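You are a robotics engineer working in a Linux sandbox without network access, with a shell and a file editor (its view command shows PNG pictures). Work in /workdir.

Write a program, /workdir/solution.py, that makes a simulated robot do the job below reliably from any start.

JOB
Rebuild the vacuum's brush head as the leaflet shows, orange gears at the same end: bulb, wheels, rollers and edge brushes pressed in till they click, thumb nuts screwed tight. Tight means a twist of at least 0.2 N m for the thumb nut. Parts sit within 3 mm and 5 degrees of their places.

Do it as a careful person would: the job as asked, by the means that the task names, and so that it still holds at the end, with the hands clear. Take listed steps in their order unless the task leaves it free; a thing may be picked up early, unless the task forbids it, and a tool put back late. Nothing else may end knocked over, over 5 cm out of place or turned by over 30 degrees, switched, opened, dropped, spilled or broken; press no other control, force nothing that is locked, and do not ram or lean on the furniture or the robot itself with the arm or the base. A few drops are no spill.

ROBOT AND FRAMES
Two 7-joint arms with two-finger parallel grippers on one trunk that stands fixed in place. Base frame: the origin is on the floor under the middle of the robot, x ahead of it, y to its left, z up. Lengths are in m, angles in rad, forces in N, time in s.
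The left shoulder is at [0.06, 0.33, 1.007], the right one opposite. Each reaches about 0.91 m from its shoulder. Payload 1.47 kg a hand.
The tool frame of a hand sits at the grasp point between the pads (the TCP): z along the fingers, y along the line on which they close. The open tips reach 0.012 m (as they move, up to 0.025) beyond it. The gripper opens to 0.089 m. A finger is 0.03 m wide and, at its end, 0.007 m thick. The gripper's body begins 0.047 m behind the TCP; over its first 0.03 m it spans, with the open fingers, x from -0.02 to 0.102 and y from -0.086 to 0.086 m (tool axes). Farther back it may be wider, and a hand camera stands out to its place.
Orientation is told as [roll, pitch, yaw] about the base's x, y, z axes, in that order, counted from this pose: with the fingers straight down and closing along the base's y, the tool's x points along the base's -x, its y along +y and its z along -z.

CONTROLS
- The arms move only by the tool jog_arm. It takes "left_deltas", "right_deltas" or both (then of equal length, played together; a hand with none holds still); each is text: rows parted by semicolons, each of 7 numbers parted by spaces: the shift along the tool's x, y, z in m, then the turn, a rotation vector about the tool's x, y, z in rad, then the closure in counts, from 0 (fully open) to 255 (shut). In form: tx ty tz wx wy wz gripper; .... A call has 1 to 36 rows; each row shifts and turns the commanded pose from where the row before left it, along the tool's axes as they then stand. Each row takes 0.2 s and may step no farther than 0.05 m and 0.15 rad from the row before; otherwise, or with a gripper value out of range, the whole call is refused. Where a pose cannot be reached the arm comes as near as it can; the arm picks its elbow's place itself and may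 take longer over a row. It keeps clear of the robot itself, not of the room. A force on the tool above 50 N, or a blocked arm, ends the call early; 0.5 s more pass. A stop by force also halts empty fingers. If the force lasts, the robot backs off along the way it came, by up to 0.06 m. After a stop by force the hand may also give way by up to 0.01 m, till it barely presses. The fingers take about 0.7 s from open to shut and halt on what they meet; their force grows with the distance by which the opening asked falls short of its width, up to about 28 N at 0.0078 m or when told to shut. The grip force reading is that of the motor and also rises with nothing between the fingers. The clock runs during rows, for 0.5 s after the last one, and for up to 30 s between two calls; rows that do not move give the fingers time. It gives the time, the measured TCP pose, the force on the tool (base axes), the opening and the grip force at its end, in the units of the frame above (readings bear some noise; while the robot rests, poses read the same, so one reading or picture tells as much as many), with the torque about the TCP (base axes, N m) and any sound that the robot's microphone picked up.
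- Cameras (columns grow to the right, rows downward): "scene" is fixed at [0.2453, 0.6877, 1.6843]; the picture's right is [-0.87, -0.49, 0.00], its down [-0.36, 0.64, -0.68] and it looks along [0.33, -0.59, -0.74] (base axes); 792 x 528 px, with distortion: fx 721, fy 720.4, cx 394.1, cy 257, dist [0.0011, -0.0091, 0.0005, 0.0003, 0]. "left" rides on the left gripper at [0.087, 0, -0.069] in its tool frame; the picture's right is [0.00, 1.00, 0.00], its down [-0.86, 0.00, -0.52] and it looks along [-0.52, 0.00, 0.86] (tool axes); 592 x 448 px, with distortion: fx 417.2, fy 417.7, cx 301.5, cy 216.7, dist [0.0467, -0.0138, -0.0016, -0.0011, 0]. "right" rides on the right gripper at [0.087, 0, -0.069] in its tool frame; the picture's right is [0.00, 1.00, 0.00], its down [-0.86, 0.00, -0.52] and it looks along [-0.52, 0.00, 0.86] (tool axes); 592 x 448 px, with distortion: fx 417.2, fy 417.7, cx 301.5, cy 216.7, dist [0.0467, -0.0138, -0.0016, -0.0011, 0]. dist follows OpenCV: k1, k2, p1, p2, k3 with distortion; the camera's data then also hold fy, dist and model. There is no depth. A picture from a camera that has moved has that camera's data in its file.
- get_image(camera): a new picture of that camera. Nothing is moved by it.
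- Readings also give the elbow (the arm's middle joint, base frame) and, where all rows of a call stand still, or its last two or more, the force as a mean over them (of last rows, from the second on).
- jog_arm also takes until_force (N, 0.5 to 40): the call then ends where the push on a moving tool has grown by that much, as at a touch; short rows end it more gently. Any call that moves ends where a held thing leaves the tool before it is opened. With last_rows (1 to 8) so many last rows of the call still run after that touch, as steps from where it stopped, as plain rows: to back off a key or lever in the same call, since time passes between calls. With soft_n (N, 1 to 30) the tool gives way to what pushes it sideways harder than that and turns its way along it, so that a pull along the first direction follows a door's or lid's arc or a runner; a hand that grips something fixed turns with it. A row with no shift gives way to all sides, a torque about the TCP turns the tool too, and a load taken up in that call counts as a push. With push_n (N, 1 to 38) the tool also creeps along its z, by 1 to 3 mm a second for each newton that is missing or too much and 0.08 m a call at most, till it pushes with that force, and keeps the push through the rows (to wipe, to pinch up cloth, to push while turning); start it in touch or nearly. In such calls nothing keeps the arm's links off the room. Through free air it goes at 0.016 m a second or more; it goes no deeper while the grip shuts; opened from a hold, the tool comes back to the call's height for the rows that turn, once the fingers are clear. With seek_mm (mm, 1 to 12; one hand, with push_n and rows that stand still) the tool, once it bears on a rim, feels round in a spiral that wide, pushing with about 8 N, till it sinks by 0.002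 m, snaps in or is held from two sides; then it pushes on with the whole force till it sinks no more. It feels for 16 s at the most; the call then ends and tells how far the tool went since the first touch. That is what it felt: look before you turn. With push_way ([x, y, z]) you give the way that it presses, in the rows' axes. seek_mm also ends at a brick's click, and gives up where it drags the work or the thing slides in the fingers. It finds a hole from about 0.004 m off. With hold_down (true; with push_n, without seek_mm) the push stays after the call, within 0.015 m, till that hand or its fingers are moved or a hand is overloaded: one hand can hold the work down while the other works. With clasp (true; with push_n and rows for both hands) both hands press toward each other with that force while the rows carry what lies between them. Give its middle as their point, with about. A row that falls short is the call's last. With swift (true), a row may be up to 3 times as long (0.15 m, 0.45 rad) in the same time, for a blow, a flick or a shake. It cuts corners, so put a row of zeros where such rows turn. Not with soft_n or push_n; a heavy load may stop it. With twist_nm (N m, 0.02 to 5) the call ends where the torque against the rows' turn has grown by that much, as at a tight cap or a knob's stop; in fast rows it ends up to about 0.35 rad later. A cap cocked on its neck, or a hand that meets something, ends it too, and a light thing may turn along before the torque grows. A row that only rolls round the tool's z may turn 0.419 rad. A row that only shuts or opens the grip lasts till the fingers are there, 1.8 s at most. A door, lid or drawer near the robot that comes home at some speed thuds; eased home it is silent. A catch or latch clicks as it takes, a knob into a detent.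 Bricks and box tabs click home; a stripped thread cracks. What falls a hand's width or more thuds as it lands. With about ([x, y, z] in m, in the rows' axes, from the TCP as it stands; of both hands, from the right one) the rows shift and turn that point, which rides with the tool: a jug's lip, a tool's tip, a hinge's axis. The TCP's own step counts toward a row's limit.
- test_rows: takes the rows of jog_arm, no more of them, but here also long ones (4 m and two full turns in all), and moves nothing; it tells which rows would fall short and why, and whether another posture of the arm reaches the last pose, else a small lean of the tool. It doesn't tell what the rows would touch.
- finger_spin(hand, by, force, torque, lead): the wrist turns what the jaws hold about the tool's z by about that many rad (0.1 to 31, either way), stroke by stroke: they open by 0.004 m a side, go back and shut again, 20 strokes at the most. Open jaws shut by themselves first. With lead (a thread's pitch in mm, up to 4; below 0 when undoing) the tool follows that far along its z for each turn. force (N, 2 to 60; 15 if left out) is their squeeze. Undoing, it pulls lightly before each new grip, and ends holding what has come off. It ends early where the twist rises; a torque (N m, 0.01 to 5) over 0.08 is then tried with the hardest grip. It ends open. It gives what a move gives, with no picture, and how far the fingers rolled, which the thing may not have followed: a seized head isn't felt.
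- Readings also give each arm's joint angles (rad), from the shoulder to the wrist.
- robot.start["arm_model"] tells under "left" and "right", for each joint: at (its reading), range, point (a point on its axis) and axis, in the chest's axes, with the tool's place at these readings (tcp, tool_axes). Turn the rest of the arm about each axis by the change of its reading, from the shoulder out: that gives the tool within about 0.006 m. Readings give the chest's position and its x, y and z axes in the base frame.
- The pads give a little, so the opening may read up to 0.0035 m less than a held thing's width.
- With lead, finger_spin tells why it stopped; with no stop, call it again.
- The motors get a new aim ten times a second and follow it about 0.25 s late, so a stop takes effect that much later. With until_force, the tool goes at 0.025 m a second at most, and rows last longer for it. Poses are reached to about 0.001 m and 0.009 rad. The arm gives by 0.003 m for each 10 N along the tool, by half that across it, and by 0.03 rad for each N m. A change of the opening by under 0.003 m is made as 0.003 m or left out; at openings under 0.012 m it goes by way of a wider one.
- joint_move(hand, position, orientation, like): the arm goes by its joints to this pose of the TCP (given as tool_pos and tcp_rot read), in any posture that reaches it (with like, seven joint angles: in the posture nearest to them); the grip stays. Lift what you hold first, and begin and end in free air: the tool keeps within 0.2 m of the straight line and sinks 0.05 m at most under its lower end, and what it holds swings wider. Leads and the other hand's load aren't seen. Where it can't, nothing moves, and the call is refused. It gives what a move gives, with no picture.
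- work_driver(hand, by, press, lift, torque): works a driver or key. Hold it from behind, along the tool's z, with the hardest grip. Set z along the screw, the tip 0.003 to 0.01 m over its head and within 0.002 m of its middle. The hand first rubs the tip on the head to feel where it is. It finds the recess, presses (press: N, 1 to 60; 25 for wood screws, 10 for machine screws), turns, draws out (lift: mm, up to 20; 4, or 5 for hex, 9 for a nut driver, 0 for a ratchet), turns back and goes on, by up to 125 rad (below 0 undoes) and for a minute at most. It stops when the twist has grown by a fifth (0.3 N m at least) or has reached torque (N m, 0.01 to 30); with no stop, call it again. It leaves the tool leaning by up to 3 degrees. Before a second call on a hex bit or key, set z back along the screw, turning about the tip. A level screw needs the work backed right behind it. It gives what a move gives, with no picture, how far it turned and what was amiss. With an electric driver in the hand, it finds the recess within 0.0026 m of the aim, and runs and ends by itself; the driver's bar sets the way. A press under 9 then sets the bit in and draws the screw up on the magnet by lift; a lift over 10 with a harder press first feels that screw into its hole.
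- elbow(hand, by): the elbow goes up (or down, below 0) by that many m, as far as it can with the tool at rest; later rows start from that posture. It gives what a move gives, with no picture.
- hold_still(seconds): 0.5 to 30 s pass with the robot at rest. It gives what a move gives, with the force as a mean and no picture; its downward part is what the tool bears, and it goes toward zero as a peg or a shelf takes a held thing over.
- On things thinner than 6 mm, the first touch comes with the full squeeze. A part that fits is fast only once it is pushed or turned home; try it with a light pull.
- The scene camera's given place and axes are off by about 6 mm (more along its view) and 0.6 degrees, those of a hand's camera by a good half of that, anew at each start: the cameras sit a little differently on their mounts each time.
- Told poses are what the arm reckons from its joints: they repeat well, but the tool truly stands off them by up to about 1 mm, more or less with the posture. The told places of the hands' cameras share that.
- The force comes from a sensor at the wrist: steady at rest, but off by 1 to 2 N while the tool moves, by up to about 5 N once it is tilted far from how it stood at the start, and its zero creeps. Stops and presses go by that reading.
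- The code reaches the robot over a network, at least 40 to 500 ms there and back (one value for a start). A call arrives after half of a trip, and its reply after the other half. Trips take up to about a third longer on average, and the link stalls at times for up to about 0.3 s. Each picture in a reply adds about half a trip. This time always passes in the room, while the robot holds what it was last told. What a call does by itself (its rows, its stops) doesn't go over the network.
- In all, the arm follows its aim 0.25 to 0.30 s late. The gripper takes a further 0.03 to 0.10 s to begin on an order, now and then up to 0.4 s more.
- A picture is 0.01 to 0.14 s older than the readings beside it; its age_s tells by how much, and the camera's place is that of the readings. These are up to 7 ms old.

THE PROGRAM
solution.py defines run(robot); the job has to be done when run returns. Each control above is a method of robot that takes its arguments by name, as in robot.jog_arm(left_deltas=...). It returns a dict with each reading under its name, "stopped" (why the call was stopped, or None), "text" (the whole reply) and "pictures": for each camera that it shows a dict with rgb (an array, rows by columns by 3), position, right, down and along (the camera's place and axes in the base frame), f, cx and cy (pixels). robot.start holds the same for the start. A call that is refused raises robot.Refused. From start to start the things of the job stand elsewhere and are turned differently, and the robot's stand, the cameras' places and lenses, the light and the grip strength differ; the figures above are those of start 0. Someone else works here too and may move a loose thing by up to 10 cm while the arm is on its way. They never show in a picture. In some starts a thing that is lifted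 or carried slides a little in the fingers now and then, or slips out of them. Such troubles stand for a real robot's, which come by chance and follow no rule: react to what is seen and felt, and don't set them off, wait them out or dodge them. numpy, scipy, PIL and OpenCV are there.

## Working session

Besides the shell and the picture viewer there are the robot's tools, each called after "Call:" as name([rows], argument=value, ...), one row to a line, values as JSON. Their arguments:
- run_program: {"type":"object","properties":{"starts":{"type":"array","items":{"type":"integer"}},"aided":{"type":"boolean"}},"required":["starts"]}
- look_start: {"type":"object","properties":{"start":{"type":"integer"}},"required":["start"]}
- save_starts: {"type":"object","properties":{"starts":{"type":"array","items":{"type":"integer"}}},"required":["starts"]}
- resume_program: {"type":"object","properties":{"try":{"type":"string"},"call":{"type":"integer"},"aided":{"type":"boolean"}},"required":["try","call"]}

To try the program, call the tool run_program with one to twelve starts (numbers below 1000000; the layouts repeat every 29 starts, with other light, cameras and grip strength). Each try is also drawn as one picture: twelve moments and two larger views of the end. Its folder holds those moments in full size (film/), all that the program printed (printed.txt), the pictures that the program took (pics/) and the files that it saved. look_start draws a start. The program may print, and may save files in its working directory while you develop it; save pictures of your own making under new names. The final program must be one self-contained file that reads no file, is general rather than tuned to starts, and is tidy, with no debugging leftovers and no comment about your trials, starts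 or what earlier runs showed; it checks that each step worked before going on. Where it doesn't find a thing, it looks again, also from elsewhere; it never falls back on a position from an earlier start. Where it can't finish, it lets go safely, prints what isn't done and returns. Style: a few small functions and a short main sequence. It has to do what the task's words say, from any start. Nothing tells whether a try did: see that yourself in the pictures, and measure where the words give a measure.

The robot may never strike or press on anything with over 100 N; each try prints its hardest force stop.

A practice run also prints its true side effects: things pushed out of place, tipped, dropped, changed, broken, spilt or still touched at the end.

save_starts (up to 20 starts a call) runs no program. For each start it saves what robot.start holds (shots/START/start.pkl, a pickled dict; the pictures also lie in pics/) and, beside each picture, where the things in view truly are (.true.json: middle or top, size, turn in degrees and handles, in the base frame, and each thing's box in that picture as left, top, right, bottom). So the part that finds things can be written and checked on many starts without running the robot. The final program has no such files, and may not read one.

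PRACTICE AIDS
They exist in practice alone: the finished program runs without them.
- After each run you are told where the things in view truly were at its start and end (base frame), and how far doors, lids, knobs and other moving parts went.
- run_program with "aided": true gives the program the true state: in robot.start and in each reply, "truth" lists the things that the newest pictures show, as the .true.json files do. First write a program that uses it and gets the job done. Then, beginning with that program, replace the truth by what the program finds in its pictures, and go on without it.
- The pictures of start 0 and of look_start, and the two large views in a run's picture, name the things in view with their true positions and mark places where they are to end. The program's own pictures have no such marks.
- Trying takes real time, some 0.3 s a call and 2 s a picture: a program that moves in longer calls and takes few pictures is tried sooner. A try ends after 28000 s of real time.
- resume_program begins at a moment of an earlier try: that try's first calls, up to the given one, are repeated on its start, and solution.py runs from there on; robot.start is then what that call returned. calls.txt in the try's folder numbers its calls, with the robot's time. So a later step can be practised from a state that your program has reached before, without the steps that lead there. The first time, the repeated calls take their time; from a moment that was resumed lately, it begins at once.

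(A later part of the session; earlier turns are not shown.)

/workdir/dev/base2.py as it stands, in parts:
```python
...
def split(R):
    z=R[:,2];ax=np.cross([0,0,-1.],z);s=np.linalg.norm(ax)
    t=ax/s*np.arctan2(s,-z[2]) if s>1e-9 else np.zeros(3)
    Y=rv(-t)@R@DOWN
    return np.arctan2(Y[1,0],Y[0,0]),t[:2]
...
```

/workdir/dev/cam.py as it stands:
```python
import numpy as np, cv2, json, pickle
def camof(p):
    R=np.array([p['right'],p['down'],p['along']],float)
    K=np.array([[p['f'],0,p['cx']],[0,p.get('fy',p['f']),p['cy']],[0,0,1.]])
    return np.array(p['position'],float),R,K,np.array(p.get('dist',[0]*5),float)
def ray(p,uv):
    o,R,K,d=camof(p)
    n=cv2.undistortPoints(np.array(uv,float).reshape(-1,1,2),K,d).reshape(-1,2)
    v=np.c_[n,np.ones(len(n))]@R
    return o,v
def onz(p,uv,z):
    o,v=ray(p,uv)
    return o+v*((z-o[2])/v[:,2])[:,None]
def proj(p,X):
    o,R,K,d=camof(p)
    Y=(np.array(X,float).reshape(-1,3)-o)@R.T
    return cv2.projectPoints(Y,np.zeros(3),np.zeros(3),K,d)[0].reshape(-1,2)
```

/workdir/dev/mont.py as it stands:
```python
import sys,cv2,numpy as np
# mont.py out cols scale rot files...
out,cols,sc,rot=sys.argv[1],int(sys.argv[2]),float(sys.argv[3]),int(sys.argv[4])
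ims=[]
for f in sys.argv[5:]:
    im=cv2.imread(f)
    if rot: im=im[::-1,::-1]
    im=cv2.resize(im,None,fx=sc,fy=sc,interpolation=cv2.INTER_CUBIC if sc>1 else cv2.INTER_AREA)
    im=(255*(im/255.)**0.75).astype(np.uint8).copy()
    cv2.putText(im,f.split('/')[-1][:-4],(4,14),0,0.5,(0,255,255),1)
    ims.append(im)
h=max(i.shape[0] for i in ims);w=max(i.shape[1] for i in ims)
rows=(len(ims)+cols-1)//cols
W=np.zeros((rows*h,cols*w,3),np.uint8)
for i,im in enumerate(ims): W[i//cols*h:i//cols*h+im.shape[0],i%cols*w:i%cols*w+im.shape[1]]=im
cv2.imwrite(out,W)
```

```bash
cd /workdir; cat > dev/ba.py <<'E'
import sys,glob,pickle,numpy as np,cv2,itertools
from scipy.spatial.transform import Rotation as Rot
from scipy.optimize import least_squares
from scipy.sparse import lil_matrix
sys.path.insert(0,'dev')
from cam import *
np.set_printoptions(precision=4,suppress=True,linewidth=200)
DOWN=np.diag([-1.,1,-1])
files=sorted(glob.glob('runs/006_start0/blue*.pkl')+glob.glob('runs/006_start0/sh*.pkl')+glob.glob('runs/006_start0/grey*.pkl'))
V=[pickle.load(open(f,'rb')) for f in files]
M=[]
for v in V:
    h=v['hand'];R=Rot.from_euler('xyz',v['read'][h+'_tcp_rot']).as_matrix()@DOWN;p=np.array(v['read'][h+'_tool_pos'])
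    o,A,K,d=camof(v['pic']);M.append(np.r_[R.T@(o-p),(A@R).ravel()])
M=np.array(M);print('mount',M.mean(0).round(5),M.std(0).round(5))
sift=cv2.SIFT_create(1500,contrastThreshold=0.008)
F=[]
for v in V:
    g=cv2.cvtColor(v['pic']['rgb'],cv2.COLOR_RGB2GRAY)
    m=np.full(g.shape,255,np.uint8);m[295:,:150]=0;m[295:,430:]=0
    k,de=sift.detectAndCompute(g,m);uv=np.array([x.pt for x in k])-0.25
    de=np.sqrt(de/de.sum(1,keepdims=True))
    o,r=ray(v['pic'],uv);F.append((uv,de.astype(np.float32),o,r/np.linalg.norm(r,axis=1)[:,None],np.array([x.size for x in k])))
pairs=[]
for i,j in itertools.combinations(range(len(V)),2):
    a,b=F[i],F[j]
    if np.linalg.norm(a[2]-b[2])>0.45: continue
    S=a[1]@b[1].T
    jj=S.argmax(1);ii=S.argmax(0);s=np.sort(S,1)
    ok=(ii[jj]==np.arange(len(jj)))&(np.sqrt(2-2*s[:,-1].clip(0,1))<0.8*np.sqrt(2-2*s[:,-2]))&(a[4]<8)
    I=np.where(ok)[0];J=jj[I]
    n=np.cross(a[3][I],b[3][J]);nn=np.linalg.norm(n,axis=1);dd=b[2]-a[2]
    gap=np.abs(n@dd)/nn
    t=np.einsum('ij,ij->i',np.cross(dd,b[3][J]),n)/nn**2
    X=a[2]+a[3][I]*t[:,None]
    ok=(gap<0.012)&(X[:,2]>0.73)&(X[:,2]<0.83)&(t>0.05)&(nn>0.1)
    pairs+=[(i,j,x,y) for x,y in zip(I[ok],J[ok])]
print(len(pairs))
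P=np.array(pairs)
O=np.array([camof(v['pic'])[0] for v in V]);A=np.array([Rot.from_matrix(camof(v['pic'])[1]).as_matrix() for v in V]);H=np.array([v['hand']=='right' for v in V]).astype(int)
def nrm(i,k):
    o,R,K,d=camof(V[i]['pic']);return np.r_[cv2.undistortPoints(F[i][0][k].reshape(1,1,2),K,d).ravel(),1]
n1=np.array([nrm(i,x) for i,j,x,y in pairs]);n2=np.array([nrm(j,y) for i,j,x,y in pairs])
def cams(x):
    m=x[:12].reshape(2,6)[H];e=x[12:].reshape(-1,6)
    o=O+np.einsum('nji,nj->ni',A,m[:,:3])*1e-3+e[:,:3]*1e-3
    R=Rot.from_rotvec(e[:,3:]*1e-3).as_matrix()@A.transpose(0,2,1)@Rot.from_rotvec(m[:,3:]*1e-3).as_matrix()
    return o,R
def geo(x):
    o,R=cams(x);a=np.einsum('nij,nj->ni',R[P[:,0]],n1);b=np.einsum('nij,nj->ni',R[P[:,1]],n2)
    dd=o[P[:,1]]-o[P[:,0]];n=np.cross(a,b);nn=np.linalg.norm(n,axis=1)
    t=np.einsum('ij,ij->i',np.cross(dd,b),n)/nn**2
    return np.einsum('ij,ij->i',n,dd)/nn/np.abs(t)*417,o[P[:,0]]+a*t[:,None]
def res(x,c):
    r=geo(x)[0];r=np.sign(r)*c*np.sqrt(np.log1p((r/c)**2))
    e=x[12:].reshape(-1,6)
    return np.r_[r/0.7,(e[:,:3]/0.4).ravel(),(e[:,3:]/0.8).ravel()]
x=np.zeros(12+6*len(V))
for c in(8,3,1,0.7):
    x=least_squares(res,x,args=(c,),max_nfev=8).x
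    r,X=geo(x);print(c,x[:12].round(2),np.median(np.abs(r)),(np.abs(r)<1).mean())
e=x[12:].reshape(-1,6);print('view err rms',e.std(0))
hh,ed=np.histogram(X[np.abs(r)<1,2],np.arange(0.74,0.815,0.001));print([(round(a,3),b) for a,b in zip(ed,hh) if b>20])
o,R=cams(x)
out={}
for f,v,oo,RR in zip(files,V,o,R):
    p=dict(v['pic']);p['told']={k:p[k] for k in('position','right','down','along')};p.update(position=oo,right=RR[:,0],down=RR[:,1],along=RR[:,2],hand=v['hand']);out[f.split('/')[-1][:-4]]=p
pickle.dump(out,open('dev/views0.pkl','wb'))
E
time python3 dev/ba.py
```

```text
mount [ 0.0867 -0.0001 -0.0692  0.0007  1.      0.     -0.856   0.0006 -0.5171 -0.5171  0.0003  0.856 ] [0.0008 0.0008 0.0006 0.0006 0.     0.0008 0.0004 0.0007 0.0006 0.0006 0.0007 0.0004]
12213
8 [ 2.75 -3.76  0.7   1.48  3.49 11.57  1.1   0.72 -1.53 -0.7  -2.1   0.48] 0.7162571359105051 0.5824121837386391
3 [ 3.55 -3.99  0.74  1.16  1.98 11.78  1.24  1.17 -1.62  0.3  -2.23  0.38] 0.6039971796811682 0.6190125276344879
1 [ 3.73 -3.99  0.64  1.24  1.8  12.18  1.24  1.29 -1.71  0.43 -2.19  0.61] 0.557401632853158 0.6266273642839597
0.7 [ 3.73 -4.01  0.6   1.18  1.89 12.23  1.26  1.29 -1.74  0.43 -2.26  0.64] 0.5529789718126628 0.6258904446082044
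view err rms [0.1876 0.2822 0.166  0.3517 0.2378 0.3921]
[(np.float64(0.752), np.int64(27)), (np.float64(0.753), np.int64(41)), (np.float64(0.754), np.int64(50)), (np.float64(0.755), np.int64(64)), (np.float64(0.756), np.int64(49)), (np.float64(0.757), np.int64(55)), (np.float64(0.758), np.int64(67)), (np.float64(0.759), np.int64(88)), (np.float64(0.76), np.int64(97)), (np.float64(0.761), np.int64(119)), (np.float64(0.762), np.int64(167)), (np.float64(0.763), np.int64(169)), (np.float64(0.764), np.int64(200)), (np.float64(0.765), np.int64(448)), (np.float64(0.766), np.int64(408)), (np.float64(0.767), np.int64(211)), (np.float64(0.768), np.int64(220)), (np.float64(0.769), np.int64(177)), (np.float64(0.77), np.int64(157)), (np.float64(0.771), np.int64(113)), (np.float64(0.772), np.int64(124)), (np.float64(0.773), np.int64(119)), (np.float64(0.774), np.int64(127)), (np.float64(0.775), np.int64(137)), (np.float64(0.776), np.int64(192)), (np.float64(0.777), np.int64(160)), (np.float64(0.778), np.int64(192)), (np.float64(0.779), np.int64(138)), (np.float64(0.78), np.int64(147)), (np.float64(0.781), np.int64(206)), (np.float64(0.782), np.int64(205)), (np.float64(0.783), np.int64(165)), (np.float64(0.784), np.int64(177)), (np.float64(0.785), np.int64(166)), (np.float64(0.786), np.int64(150)), (np.float64(0.787), np.int64(145)), (np.float64(0.788), np.int64(85)), (np.float64(0.789), np.int64(119)), (np.float64(0.79), np.int64(191)), (np.float64(0.791), np.int64(185)), (np.float64(0.792), np.int64(215)), (np.float64(0.793), np.int64(160)), (np.float64(0.794), np.int64(109)), (np.float64(0.795), np.int64(80)), (np.float64(0.796), np.int64(46)), (np.float64(0.797), np.int64(72)), (np.float64(0.798), np.int64(83)), (np.float64(0.799), np.int64(100)), (np.float64(0.8), np.int64(69)),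 (np.float64(0.801), np.int64(23)), (np.float64(0.802), np.int64(36)), (np.float64(0.803), np.int64(47)), (np.float64(0.804), np.int64(51)), (np.float64(0.805), np.int64(42)), (np.float64(0.806), np.int64(63)), (np.float64(0.807), np.int64(25)), (np.float64(0.808), np.int64(31))]
real	1m39.854s
user	2m17.686s
sys	0m5.403s
```

```bash
cd /workdir; python3 - <<'E'
import sys,glob,pickle,numpy as np
from scipy.spatial.transform import Rotation as Rot
sys.path.insert(0,'dev')
from cam import *
np.set_printoptions(precision=2,suppress=True,linewidth=200)
DOWN=np.diag([-1.,1,-1])
files=sorted(glob.glob('runs/006_start0/blue*.pkl')+glob.glob('runs/006_start0/sh*.pkl')+glob.glob('runs/006_start0/grey*.pkl'))
for f in files[::3]:
    v=pickle.load(open(f,'rb'))
    h=v['hand'];R=Rot.from_euler('xyz',v['read'][h+'_tcp_rot']).as_matrix()@DOWN;p=np.array(v['read'][h+'_tool_pos'])
    o,A,K,d=camof(v['pic']);print(f[-10:-4],h,'tool',R.T@(o-p)*1e3,'base',(o-p-R@[0.0867,0,-0.0692])*1e3,(A@R).ravel()[[0,2,3,4,7]]*1e3,v['pic']['age_s'])
E
```

```text
blue00 left tool [ 86.06   0.69 -69.94] base [0.59 0.78 0.7 ] [   0.59   -0.2  -855.99    0.4     0.37] 0.029
blue03 left tool [ 86.05  -0.65 -69.49] base [0.36 0.66 0.6 ] [   0.23    1.05 -855.89    0.71   -0.74] 0.051
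blue06 left tool [ 86.76  -0.94 -69.74] base [0.69 0.47 0.69] [   0.02    0.43 -855.3     0.24   -0.41] 0.045
blue09 left tool [ 87.11  -1.15 -69.71] base [0.88 0.72 0.67] [   1.58   -0.02 -855.19    1.32    0.74] 0.037
blue12 left tool [ 87.25  -0.67 -69.92] base [0.65 0.81 0.44] [   1.74    0.85 -855.67    1.88    0.09] 0.052
blue15 left tool [ 87.42   0.79 -69.9 ] base [0.83 0.48 0.85] [  -0.26    0.02 -856.01   -0.28   -0.1 ] 0.052
blue18 left tool [ 86.86   0.64 -70.04] base [0.79 0.52 0.5 ] [   0.81   -0.57 -856.39    0.38    0.87] 0.047
blue21 left tool [ 85.84   0.41 -69.97] base [0.92 0.46 0.67] [   0.94   -0.75 -855.68    0.51    1.12] 0.028
grey02 right tool [ 85.26  -0.48 -68.76] base [ 0.91  1.24 -0.34] [   0.68   -0.57 -855.45    0.32    0.91] 0.04
grey05 right tool [ 85.41  -0.33 -69.25] base [ 0.33  1.25 -0.31] [   1.74    0.77 -855.56    1.83    0.22] 0.04
grey08 right tool [ 86.11  -1.09 -68.66] base [ 0.58  1.09 -0.56] [   0.28    0.02 -855.61    0.27    0.09] 0.031
grey11 right tool [ 87.17  -0.82 -67.97] base [ 0.38  1.22 -0.88] [   1.88    0.12 -856.      1.68    0.88] 0.037
grey14 right tool [ 88.06  -0.04 -69.05] base [ 0.33  1.2  -0.55] [   0.57   -0.17 -856.42    0.34    0.43] 0.053
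grey17 right tool [ 87.84   0.36 -68.74] base [ 0.31  0.94 -0.82] [   0.75   -1.04 -856.14    0.17    1.32] 0.046
grey20 right tool [ 86.94   0.97 -68.96] base [ 0.17  0.89 -0.48] [   1.19   -0.61 -856.3     0.74    1.11] 0.053
/shl01 left tool [ 85.96   0.55 -69.82] base [0.65 0.55 0.71] [   0.3    -0.47 -856.21   -0.03    0.54] 0.025
/shl04 left tool [ 85.86  -0.28 -70.  ] base [0.63 0.72 0.71] [   1.16   -0.94 -855.93    0.57    1.4 ] 0.051
/shl07 left tool [ 87.55  -0.09 -69.57] base [0.41 0.48 0.69] [   1.29    1.28 -856.48    1.72   -0.41] 0.043
/shl10 left tool [ 87.58   0.43 -69.84] base [0.7  0.49 0.81] [  -0.34    1.1  -856.54    0.32   -1.09] 0.029
/shl13 left tool [ 87.37   0.85 -69.55] base [0.77 0.77 0.32] [   0.21   -1.   -855.72   -0.26    0.92] 0.048
/shr02 right tool [ 85.95  -0.97 -68.53] base [ 0.35  1.22 -0.57] [   0.68    0.98 -855.76    1.07   -0.46] 0.024
/shr05 right tool [ 86.19  -1.35 -69.06] base [ 0.23  1.21 -0.77] [   1.51    2.58 -856.36    2.63   -1.45] 0.033
/shr08 right tool [ 87.26  -0.68 -68.76] base [ 0.3   0.85 -0.4 ] [   2.07    0.81 -856.19    2.11    0.27] 0.028
/shr11 right tool [ 87.71   0.69 -68.2 ] base [ 0.22  1.4  -0.69] [   0.5    -0.48 -856.14    0.21    0.69] 0.04
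/shr14 right tool [ 87.11   1.02 -68.37] base [ 0.28  1.08 -0.81] [   0.16   -0.94 -856.13   -0.23    0.89] 0.051
```

```bash
cd /workdir; cat > dev/crop.py <<'E'
import sys,pickle,numpy as np,cv2
sys.path.insert(0,'dev')
from cam import *
def frame(x,y,deg,z=0.75):
    a=np.radians(deg);return np.array([x,y,z]),np.array([[np.cos(a),-np.sin(a),0],[np.sin(a),np.cos(a),0],[0,0,1]])
def bright(im):
    im=im.astype(np.float32);im=im/np.percentile(im,99.5);return (255*im.clip(0,1)**0.7).astype(np.uint8)
def crops(V,X,rad,n,size=400):
    """the n views that see X largest, turned so that up is up"""
    C=[]
    for k,p in V.items():
        uv=proj(p,[X,X+np.array([0,0,0.01])]);d=(X-p['position'])@p['along']
        if d<0.05 or not(30<uv[0,0]<560 and 30<uv[0,1]<420) or (uv[0,1]>290 and not 160<uv[0,0]<430): continue
        C.append((d,k,uv))
    out=[]
    for d,k,uv in sorted(C,key=lambda c:c[0])[:n]:
        up=uv[1]-uv[0];ang=np.degrees(np.arctan2(up[0],-up[1]))
        M=cv2.getRotationMatrix2D(tuple(uv[0]),ang,size/(2*rad*417/d));M[:,2]+=size/2-uv[0]
        im=bright(cv2.warpAffine(V[k]['rgb'],M,(size,size),flags=cv2.INTER_CUBIC))[...,::-1].copy()
        cv2.putText(im,k,(3,12),0,0.45,(0,255,255),1);out.append((im,k,M))
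    return out
def grid(ims,cols):
    while len(ims)%cols: ims.append(np.zeros_like(ims[0]))
    return np.vstack([np.hstack(ims[i:i+cols]) for i in range(0,len(ims),cols)])
def ortho(V,F,x0,x1,y0,y1,z,s=4):
    xs,ys=np.meshgrid(np.arange(x0,x1,1/s),np.arange(y1,y0,-1/s))
    X=np.c_[xs.ravel(),ys.ravel(),np.full(xs.size,z)]*1e-3@F[1].T+F[0]
    S=[]
    for k,p in V.items():
        o,R,K,d=camof(p);Y=(X-o)@R.T;n=Y[:,:2]/Y[:,2:];r2=(n**2).sum(1,keepdims=True)
        m=n*(1+d[0]*r2+d[1]*r2**2)+np.c_[2*d[2]*n[:,0]*n[:,1]+d[3]*(r2[:,0]+2*n[:,0]**2),d[2]*(r2[:,0]+2*n[:,1]**2)+2*d[3]*n[:,0]*n[:,1]]
        uv=(m*[K[0,0],K[1,1]]+K[:2,2]).astype(np.float32).reshape(*xs.shape,2)
        ok=(uv[...,0]>0)&(uv[...,0]<591)&(uv[...,1]>0)&(uv[...,1]<447)&~((uv[...,1]>300)&((uv[...,0]<150)|(uv[...,0]>430)))&(Y[:,2]>0.03).reshape(xs.shape)&(r2<1.2).reshape(xs.shape)
        if ok.mean()<0.02: continue
        im=cv2.remap(p['rgb'],uv[...,0],uv[...,1],cv2.INTER_CUBIC).astype(np.float32);im[~ok]=np.nan;S.append(im)
    im=bright(np.nan_to_num(np.nanmean(S,0)))[...,::-1].copy()
    for x in range(int(np.ceil(x0/10))*10,int(x1),10):
        u=int((x-x0)*s);cv2.line(im,(u,0),(u,6),(0,255,255));cv2.putText(im,str(x),(u-10,17),0,0.33,(0,255,255),1)
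    for y in range(int(np.ceil(y0/10))*10,int(y1),10):
        v=int((y1-y)*s);cv2.line(im,(0,v),(6,v),(0,255,255));cv2.putText(im,str(y),(8,v+4),0,0.33,(0,255,255),1)
        for x in range(int(np.ceil(x0/10))*10,int(x1),10): im[min(v,im.shape[0]-1),int((x-x0)*s)]=(0,0,255)
    cv2.putText(im,'z=%g'%z,(30,im.shape[0]-5),0,0.5,(255,255,255),1)
    return im
E
python3 - <<'E'
import sys; sys.path.insert(0,'dev')
from crop import *
V=pickle.load(open('dev/views0.pkl','rb'));F=frame(0.698,-0.045,-89)
V={k:v for k,v in V.items() if k.startswith('sh')}
ims=[]
for X,rad in[((0.11,0.0,0.018),0.035),((-0.115,0.065,0.03),0.03),((0.045,-0.088,0.03),0.03),((-0.04,0.032,0.01),0.04)]:
    ims+=[c[0] for c in crops(V,F[0]+F[1]@X,rad,5,360)]
cv2.imwrite('view/a.png',grid(ims,5))
E
```

```text
(no output)
```

View /workdir/view/a.png

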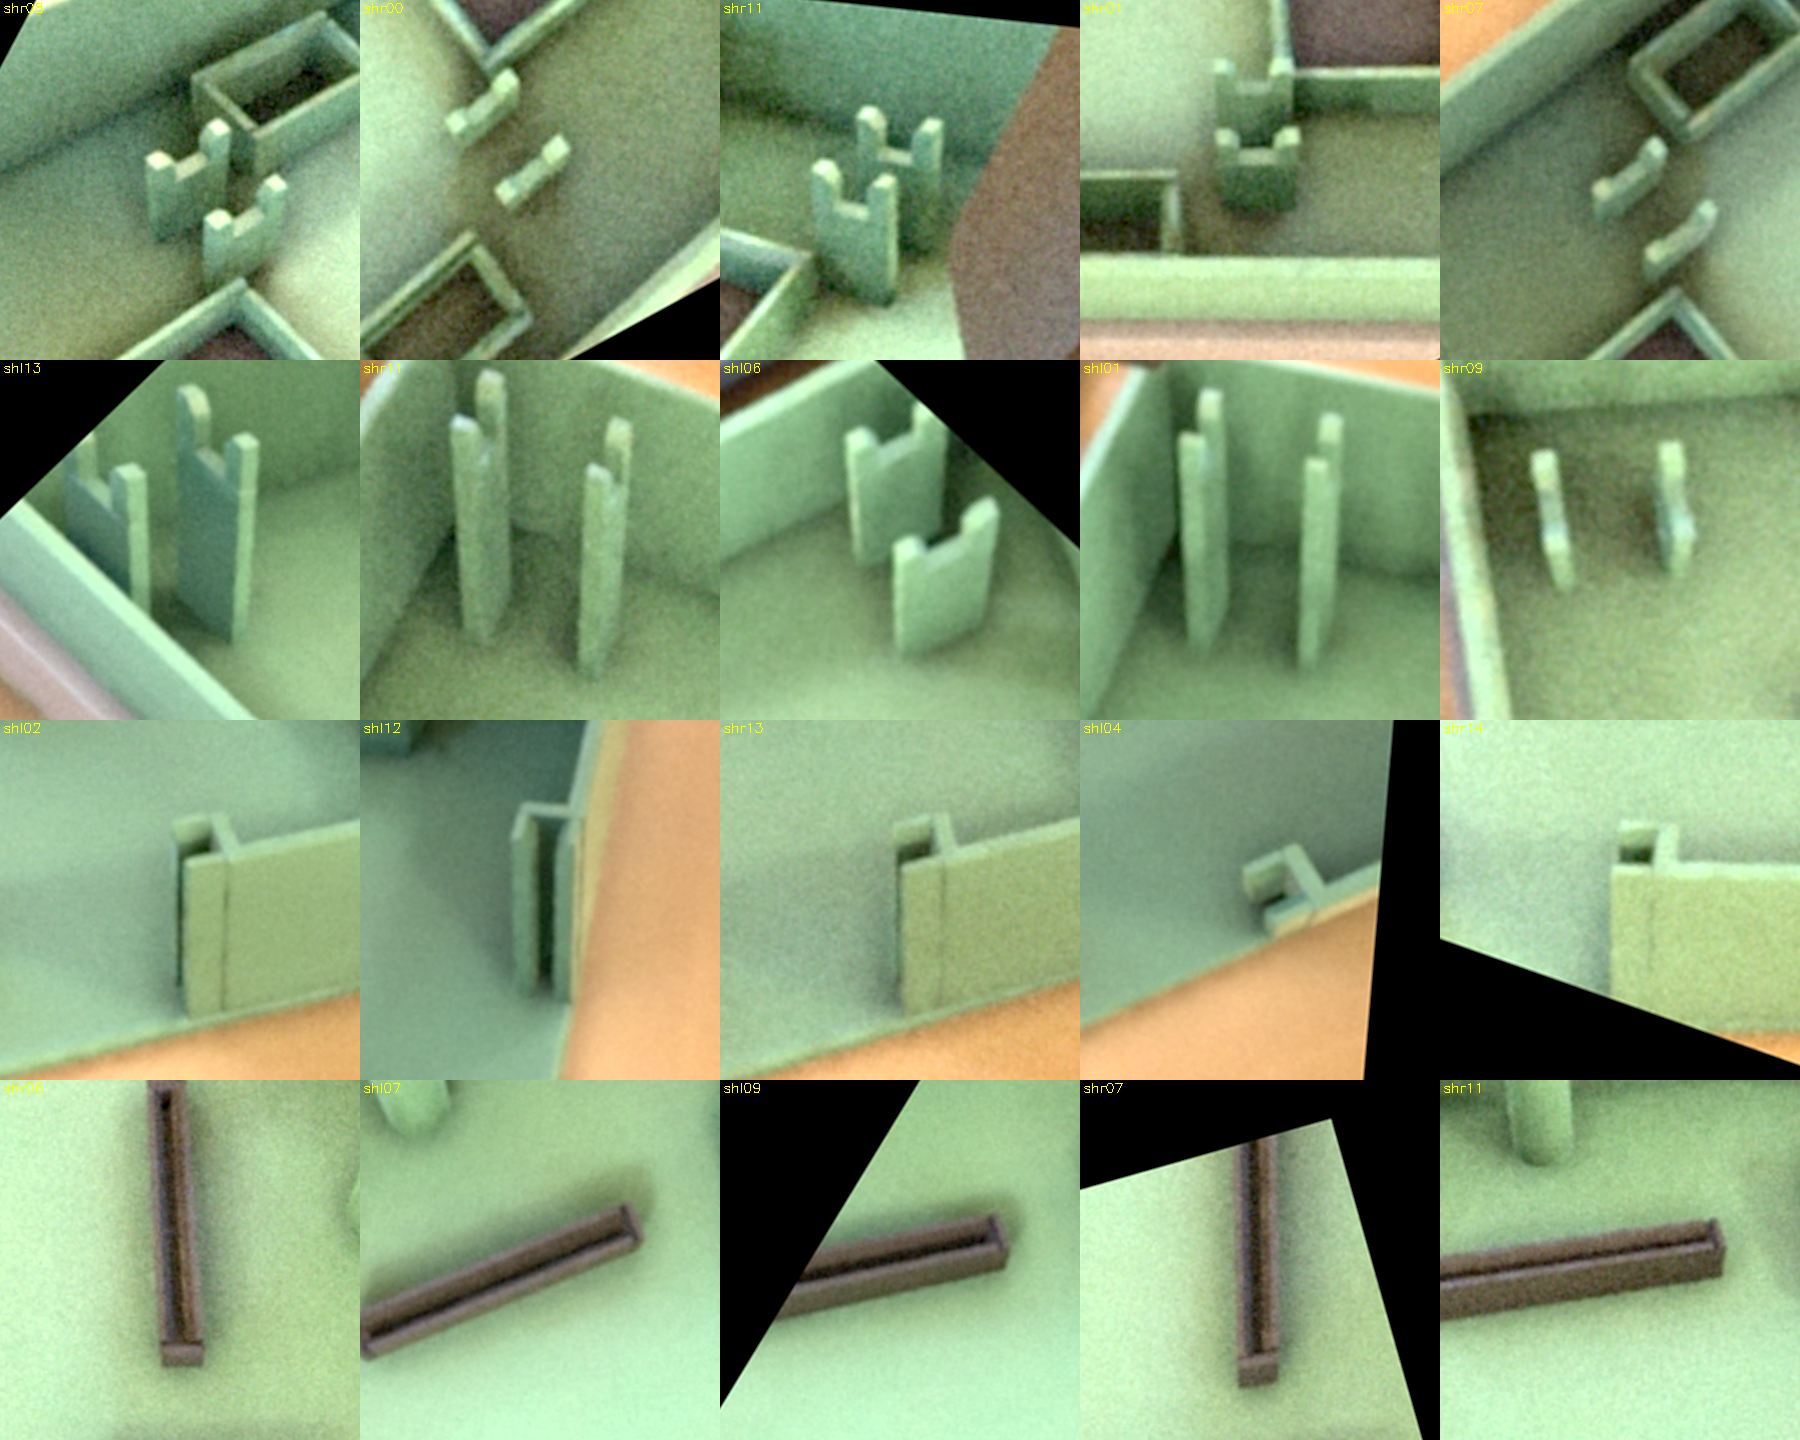

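```bash
cd /workdir; python3 - <<'E' 2>/dev/null
import sys; sys.path.insert(0,'dev')
from crop import *
V=pickle.load(open('dev/views0.pkl','rb'));F=frame(0.698,-0.045,-89)
V={k:v for k,v in V.items() if k.startswith('sh')}
ims=[ortho(V,F,-150,150,-102,102,z,3.2) for z in(12,18,27,44)]
cv2.imwrite('view/a.png',grid(ims,2))
E
```

```text
(no output)
```

View /workdir/view/a.png

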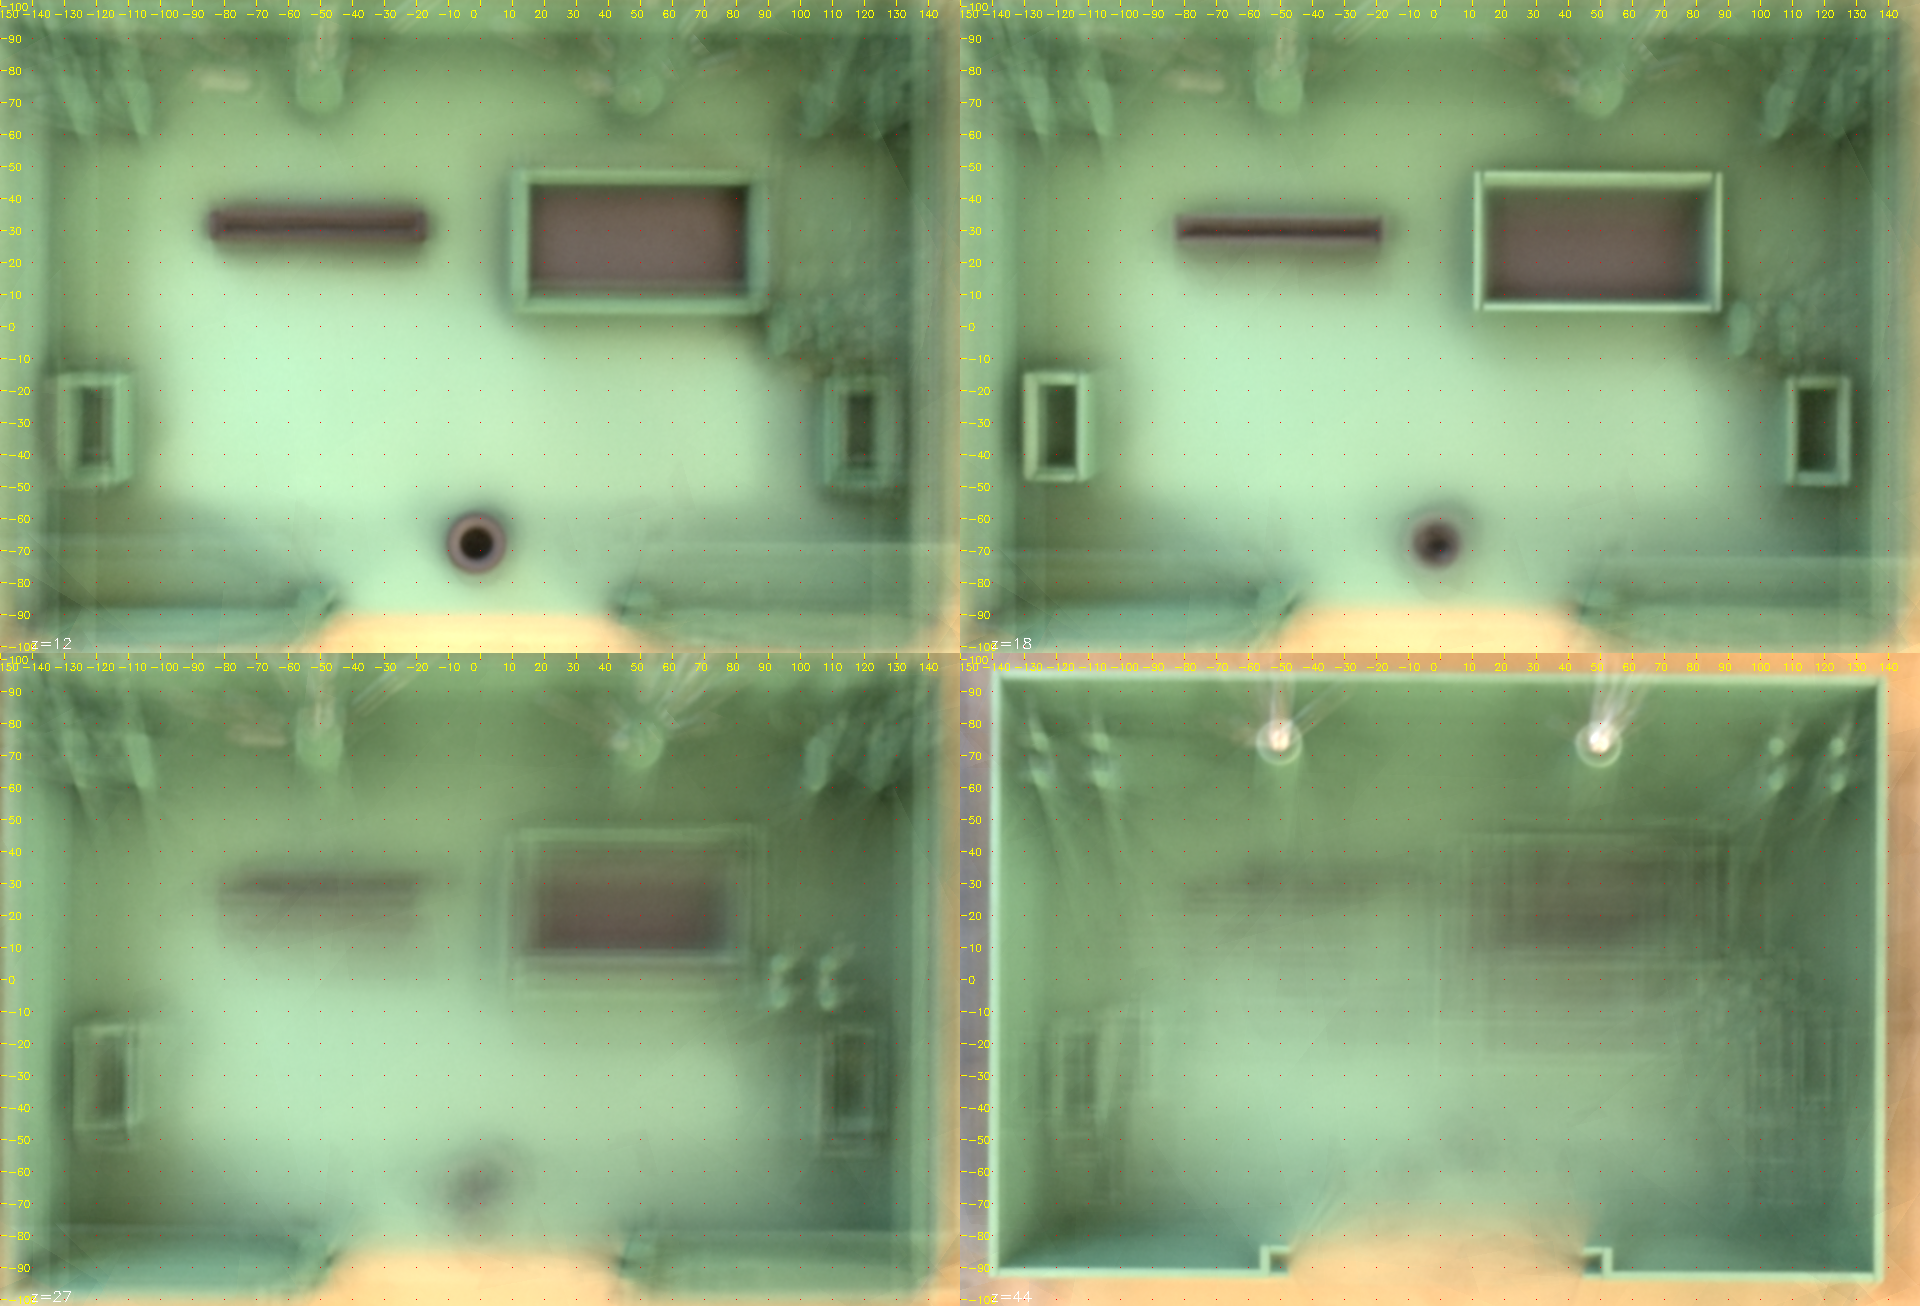

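```bash
cd /workdir; python3 - <<'E' 2>/dev/null
import sys; sys.path.insert(0,'dev')
from crop import *
V0=pickle.load(open('dev/views0.pkl','rb'))
F=frame(0.703,0.252,-88)
V={k:v for k,v in V0.items() if k.startswith('bl')}
ims=[ortho(V,F,-125,125,-175,175,z,2.5) for z in(10,28,44)]
cv2.imwrite('view/a.png',grid(ims,3))
F=frame(0.69,-0.38,-90)
V={k:v for k,v in V0.items() if k.startswith('gr')}
ims=[ortho(V,F,-160,160,-175,175,z,2.9) for z in(15,24)]
cv2.imwrite('view/b.png',grid(ims,2))
E
```

```text
(no output)
```

View /workdir/view/a.png

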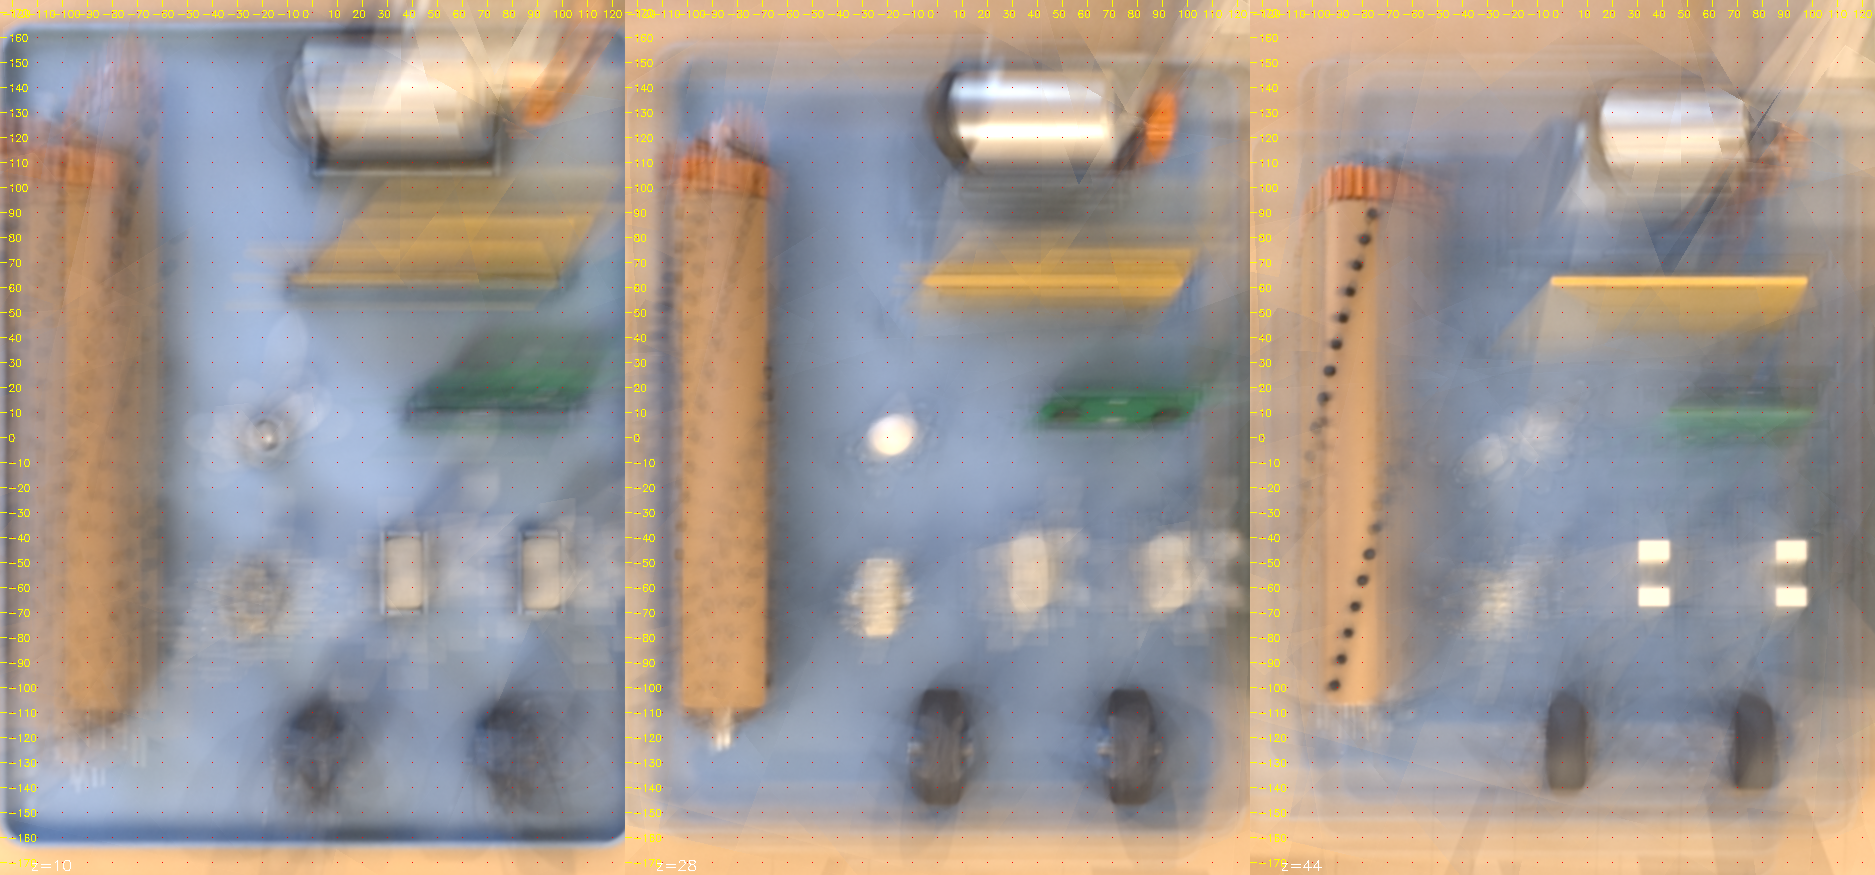

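View /workdir/view/b.png

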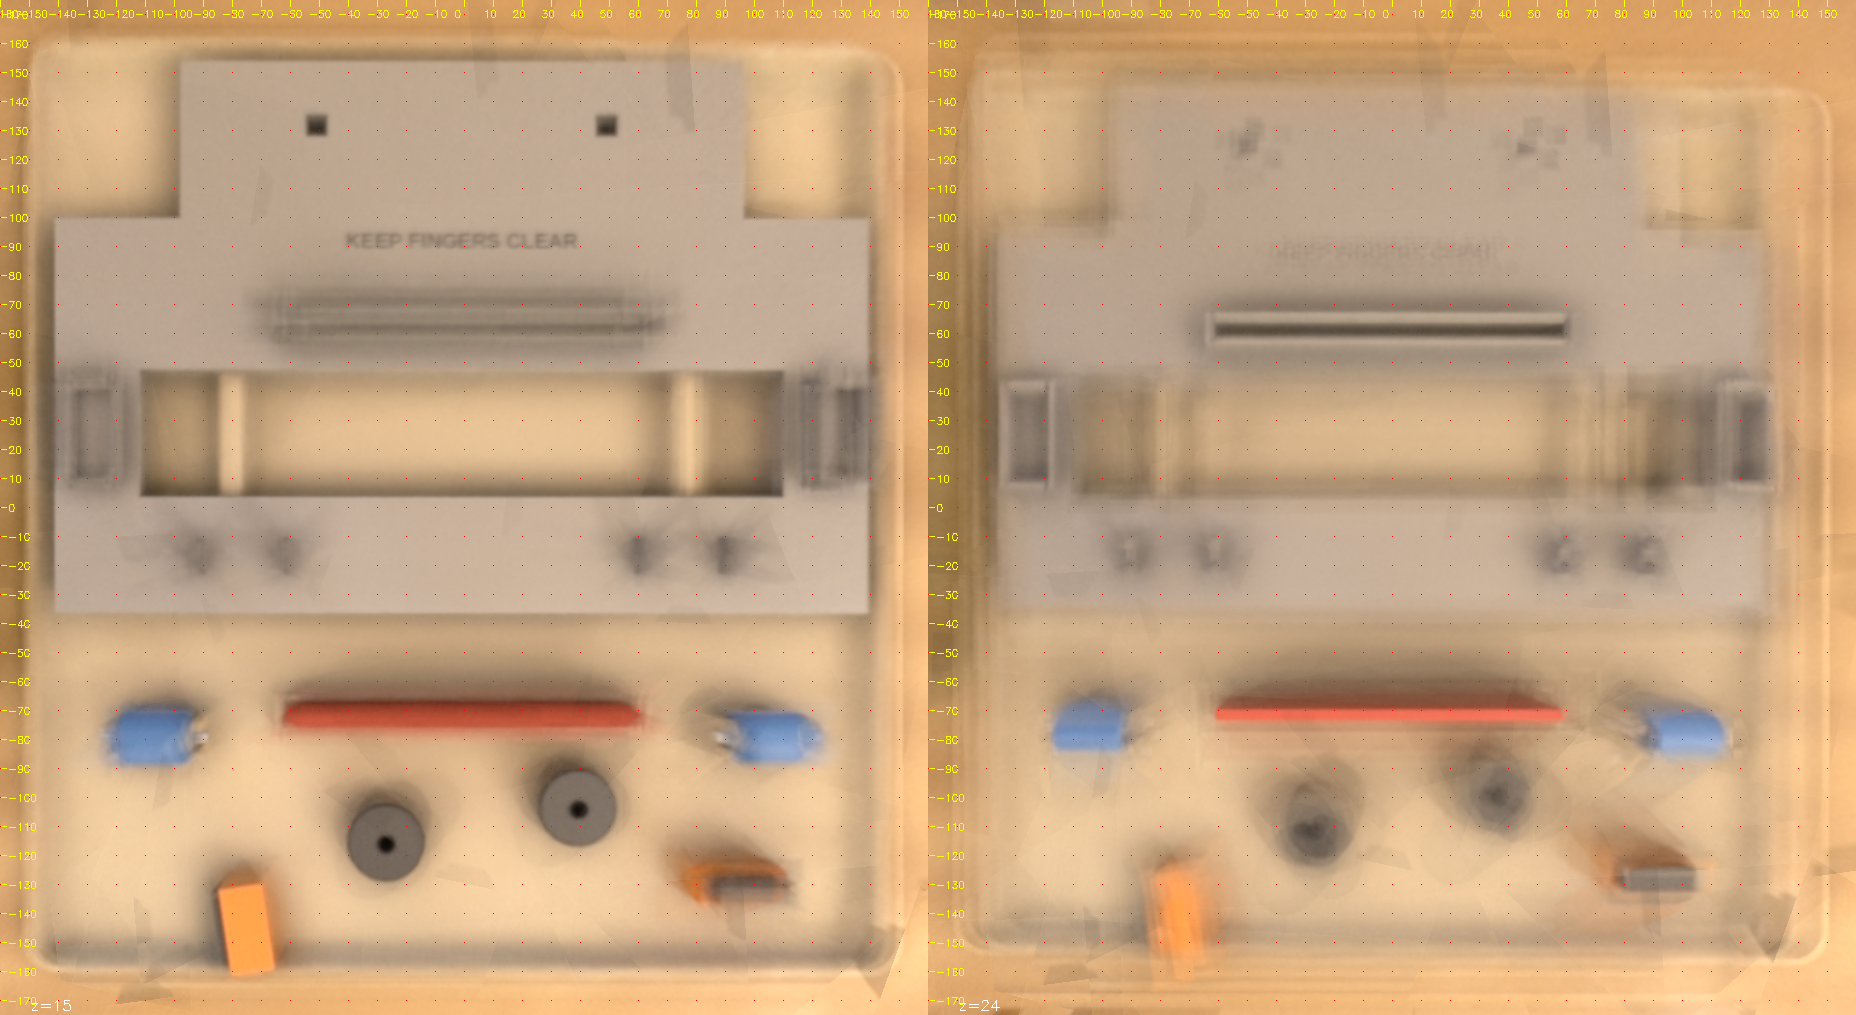

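```bash
cd /workdir
python3 - <<'E'
import sys; sys.path.insert(0,'dev')
from crop import *
V0=pickle.load(open('dev/views0.pkl','rb'))
F=frame(0.703,0.252,-88)
V={k:v for k,v in V0.items() if k.startswith('bl')}
ims=[]
for X,rad in[((-23,-64,22),.026),((-18,0,20),.022),((72,11,22),.04),((2,-124,28),.032),((-85,-115,26),.028),((75,130,22),.04)]:
    ims+=[c[0] for c in crops(V,F[0]+F[1]@X*1e-3,rad,3,280)]
F=frame(0.69,-0.38,-90)
V={k:v for k,v in V0.items() if k.startswith('gr')}
for X,rad in[((-105,-80,15),.026),((95,-130,13),.024),((-126,25,20),.028),((-76,-17,22),.028)]:
    ims+=[c[0] for c in crops(V,F[0]+F[1]@X*1e-3,rad,3,280)]
cv2.imwrite('view/a.png',grid(ims,6))
for s in(24,17):
    p=json.load(open(f'shots/{s}/pics/000_scene.json'))
    print(onz(p,{24:[(0,247),(152,490),(700,200),(650,60)],17:[(293,90),(297,520),(770,480)]}[s],0.75).round(3))
E
```

```text
[[ 1.044  0.553  0.75 ]
 [ 0.53   0.501  0.75 ]
 [ 0.485 -0.586  0.75 ]
 [ 0.76  -0.663  0.75 ]]
[[ 0.487  0.64   0.75 ]
 [ 0.479 -0.536  0.75 ]
 [ 1.213 -0.553  0.75 ]]
```

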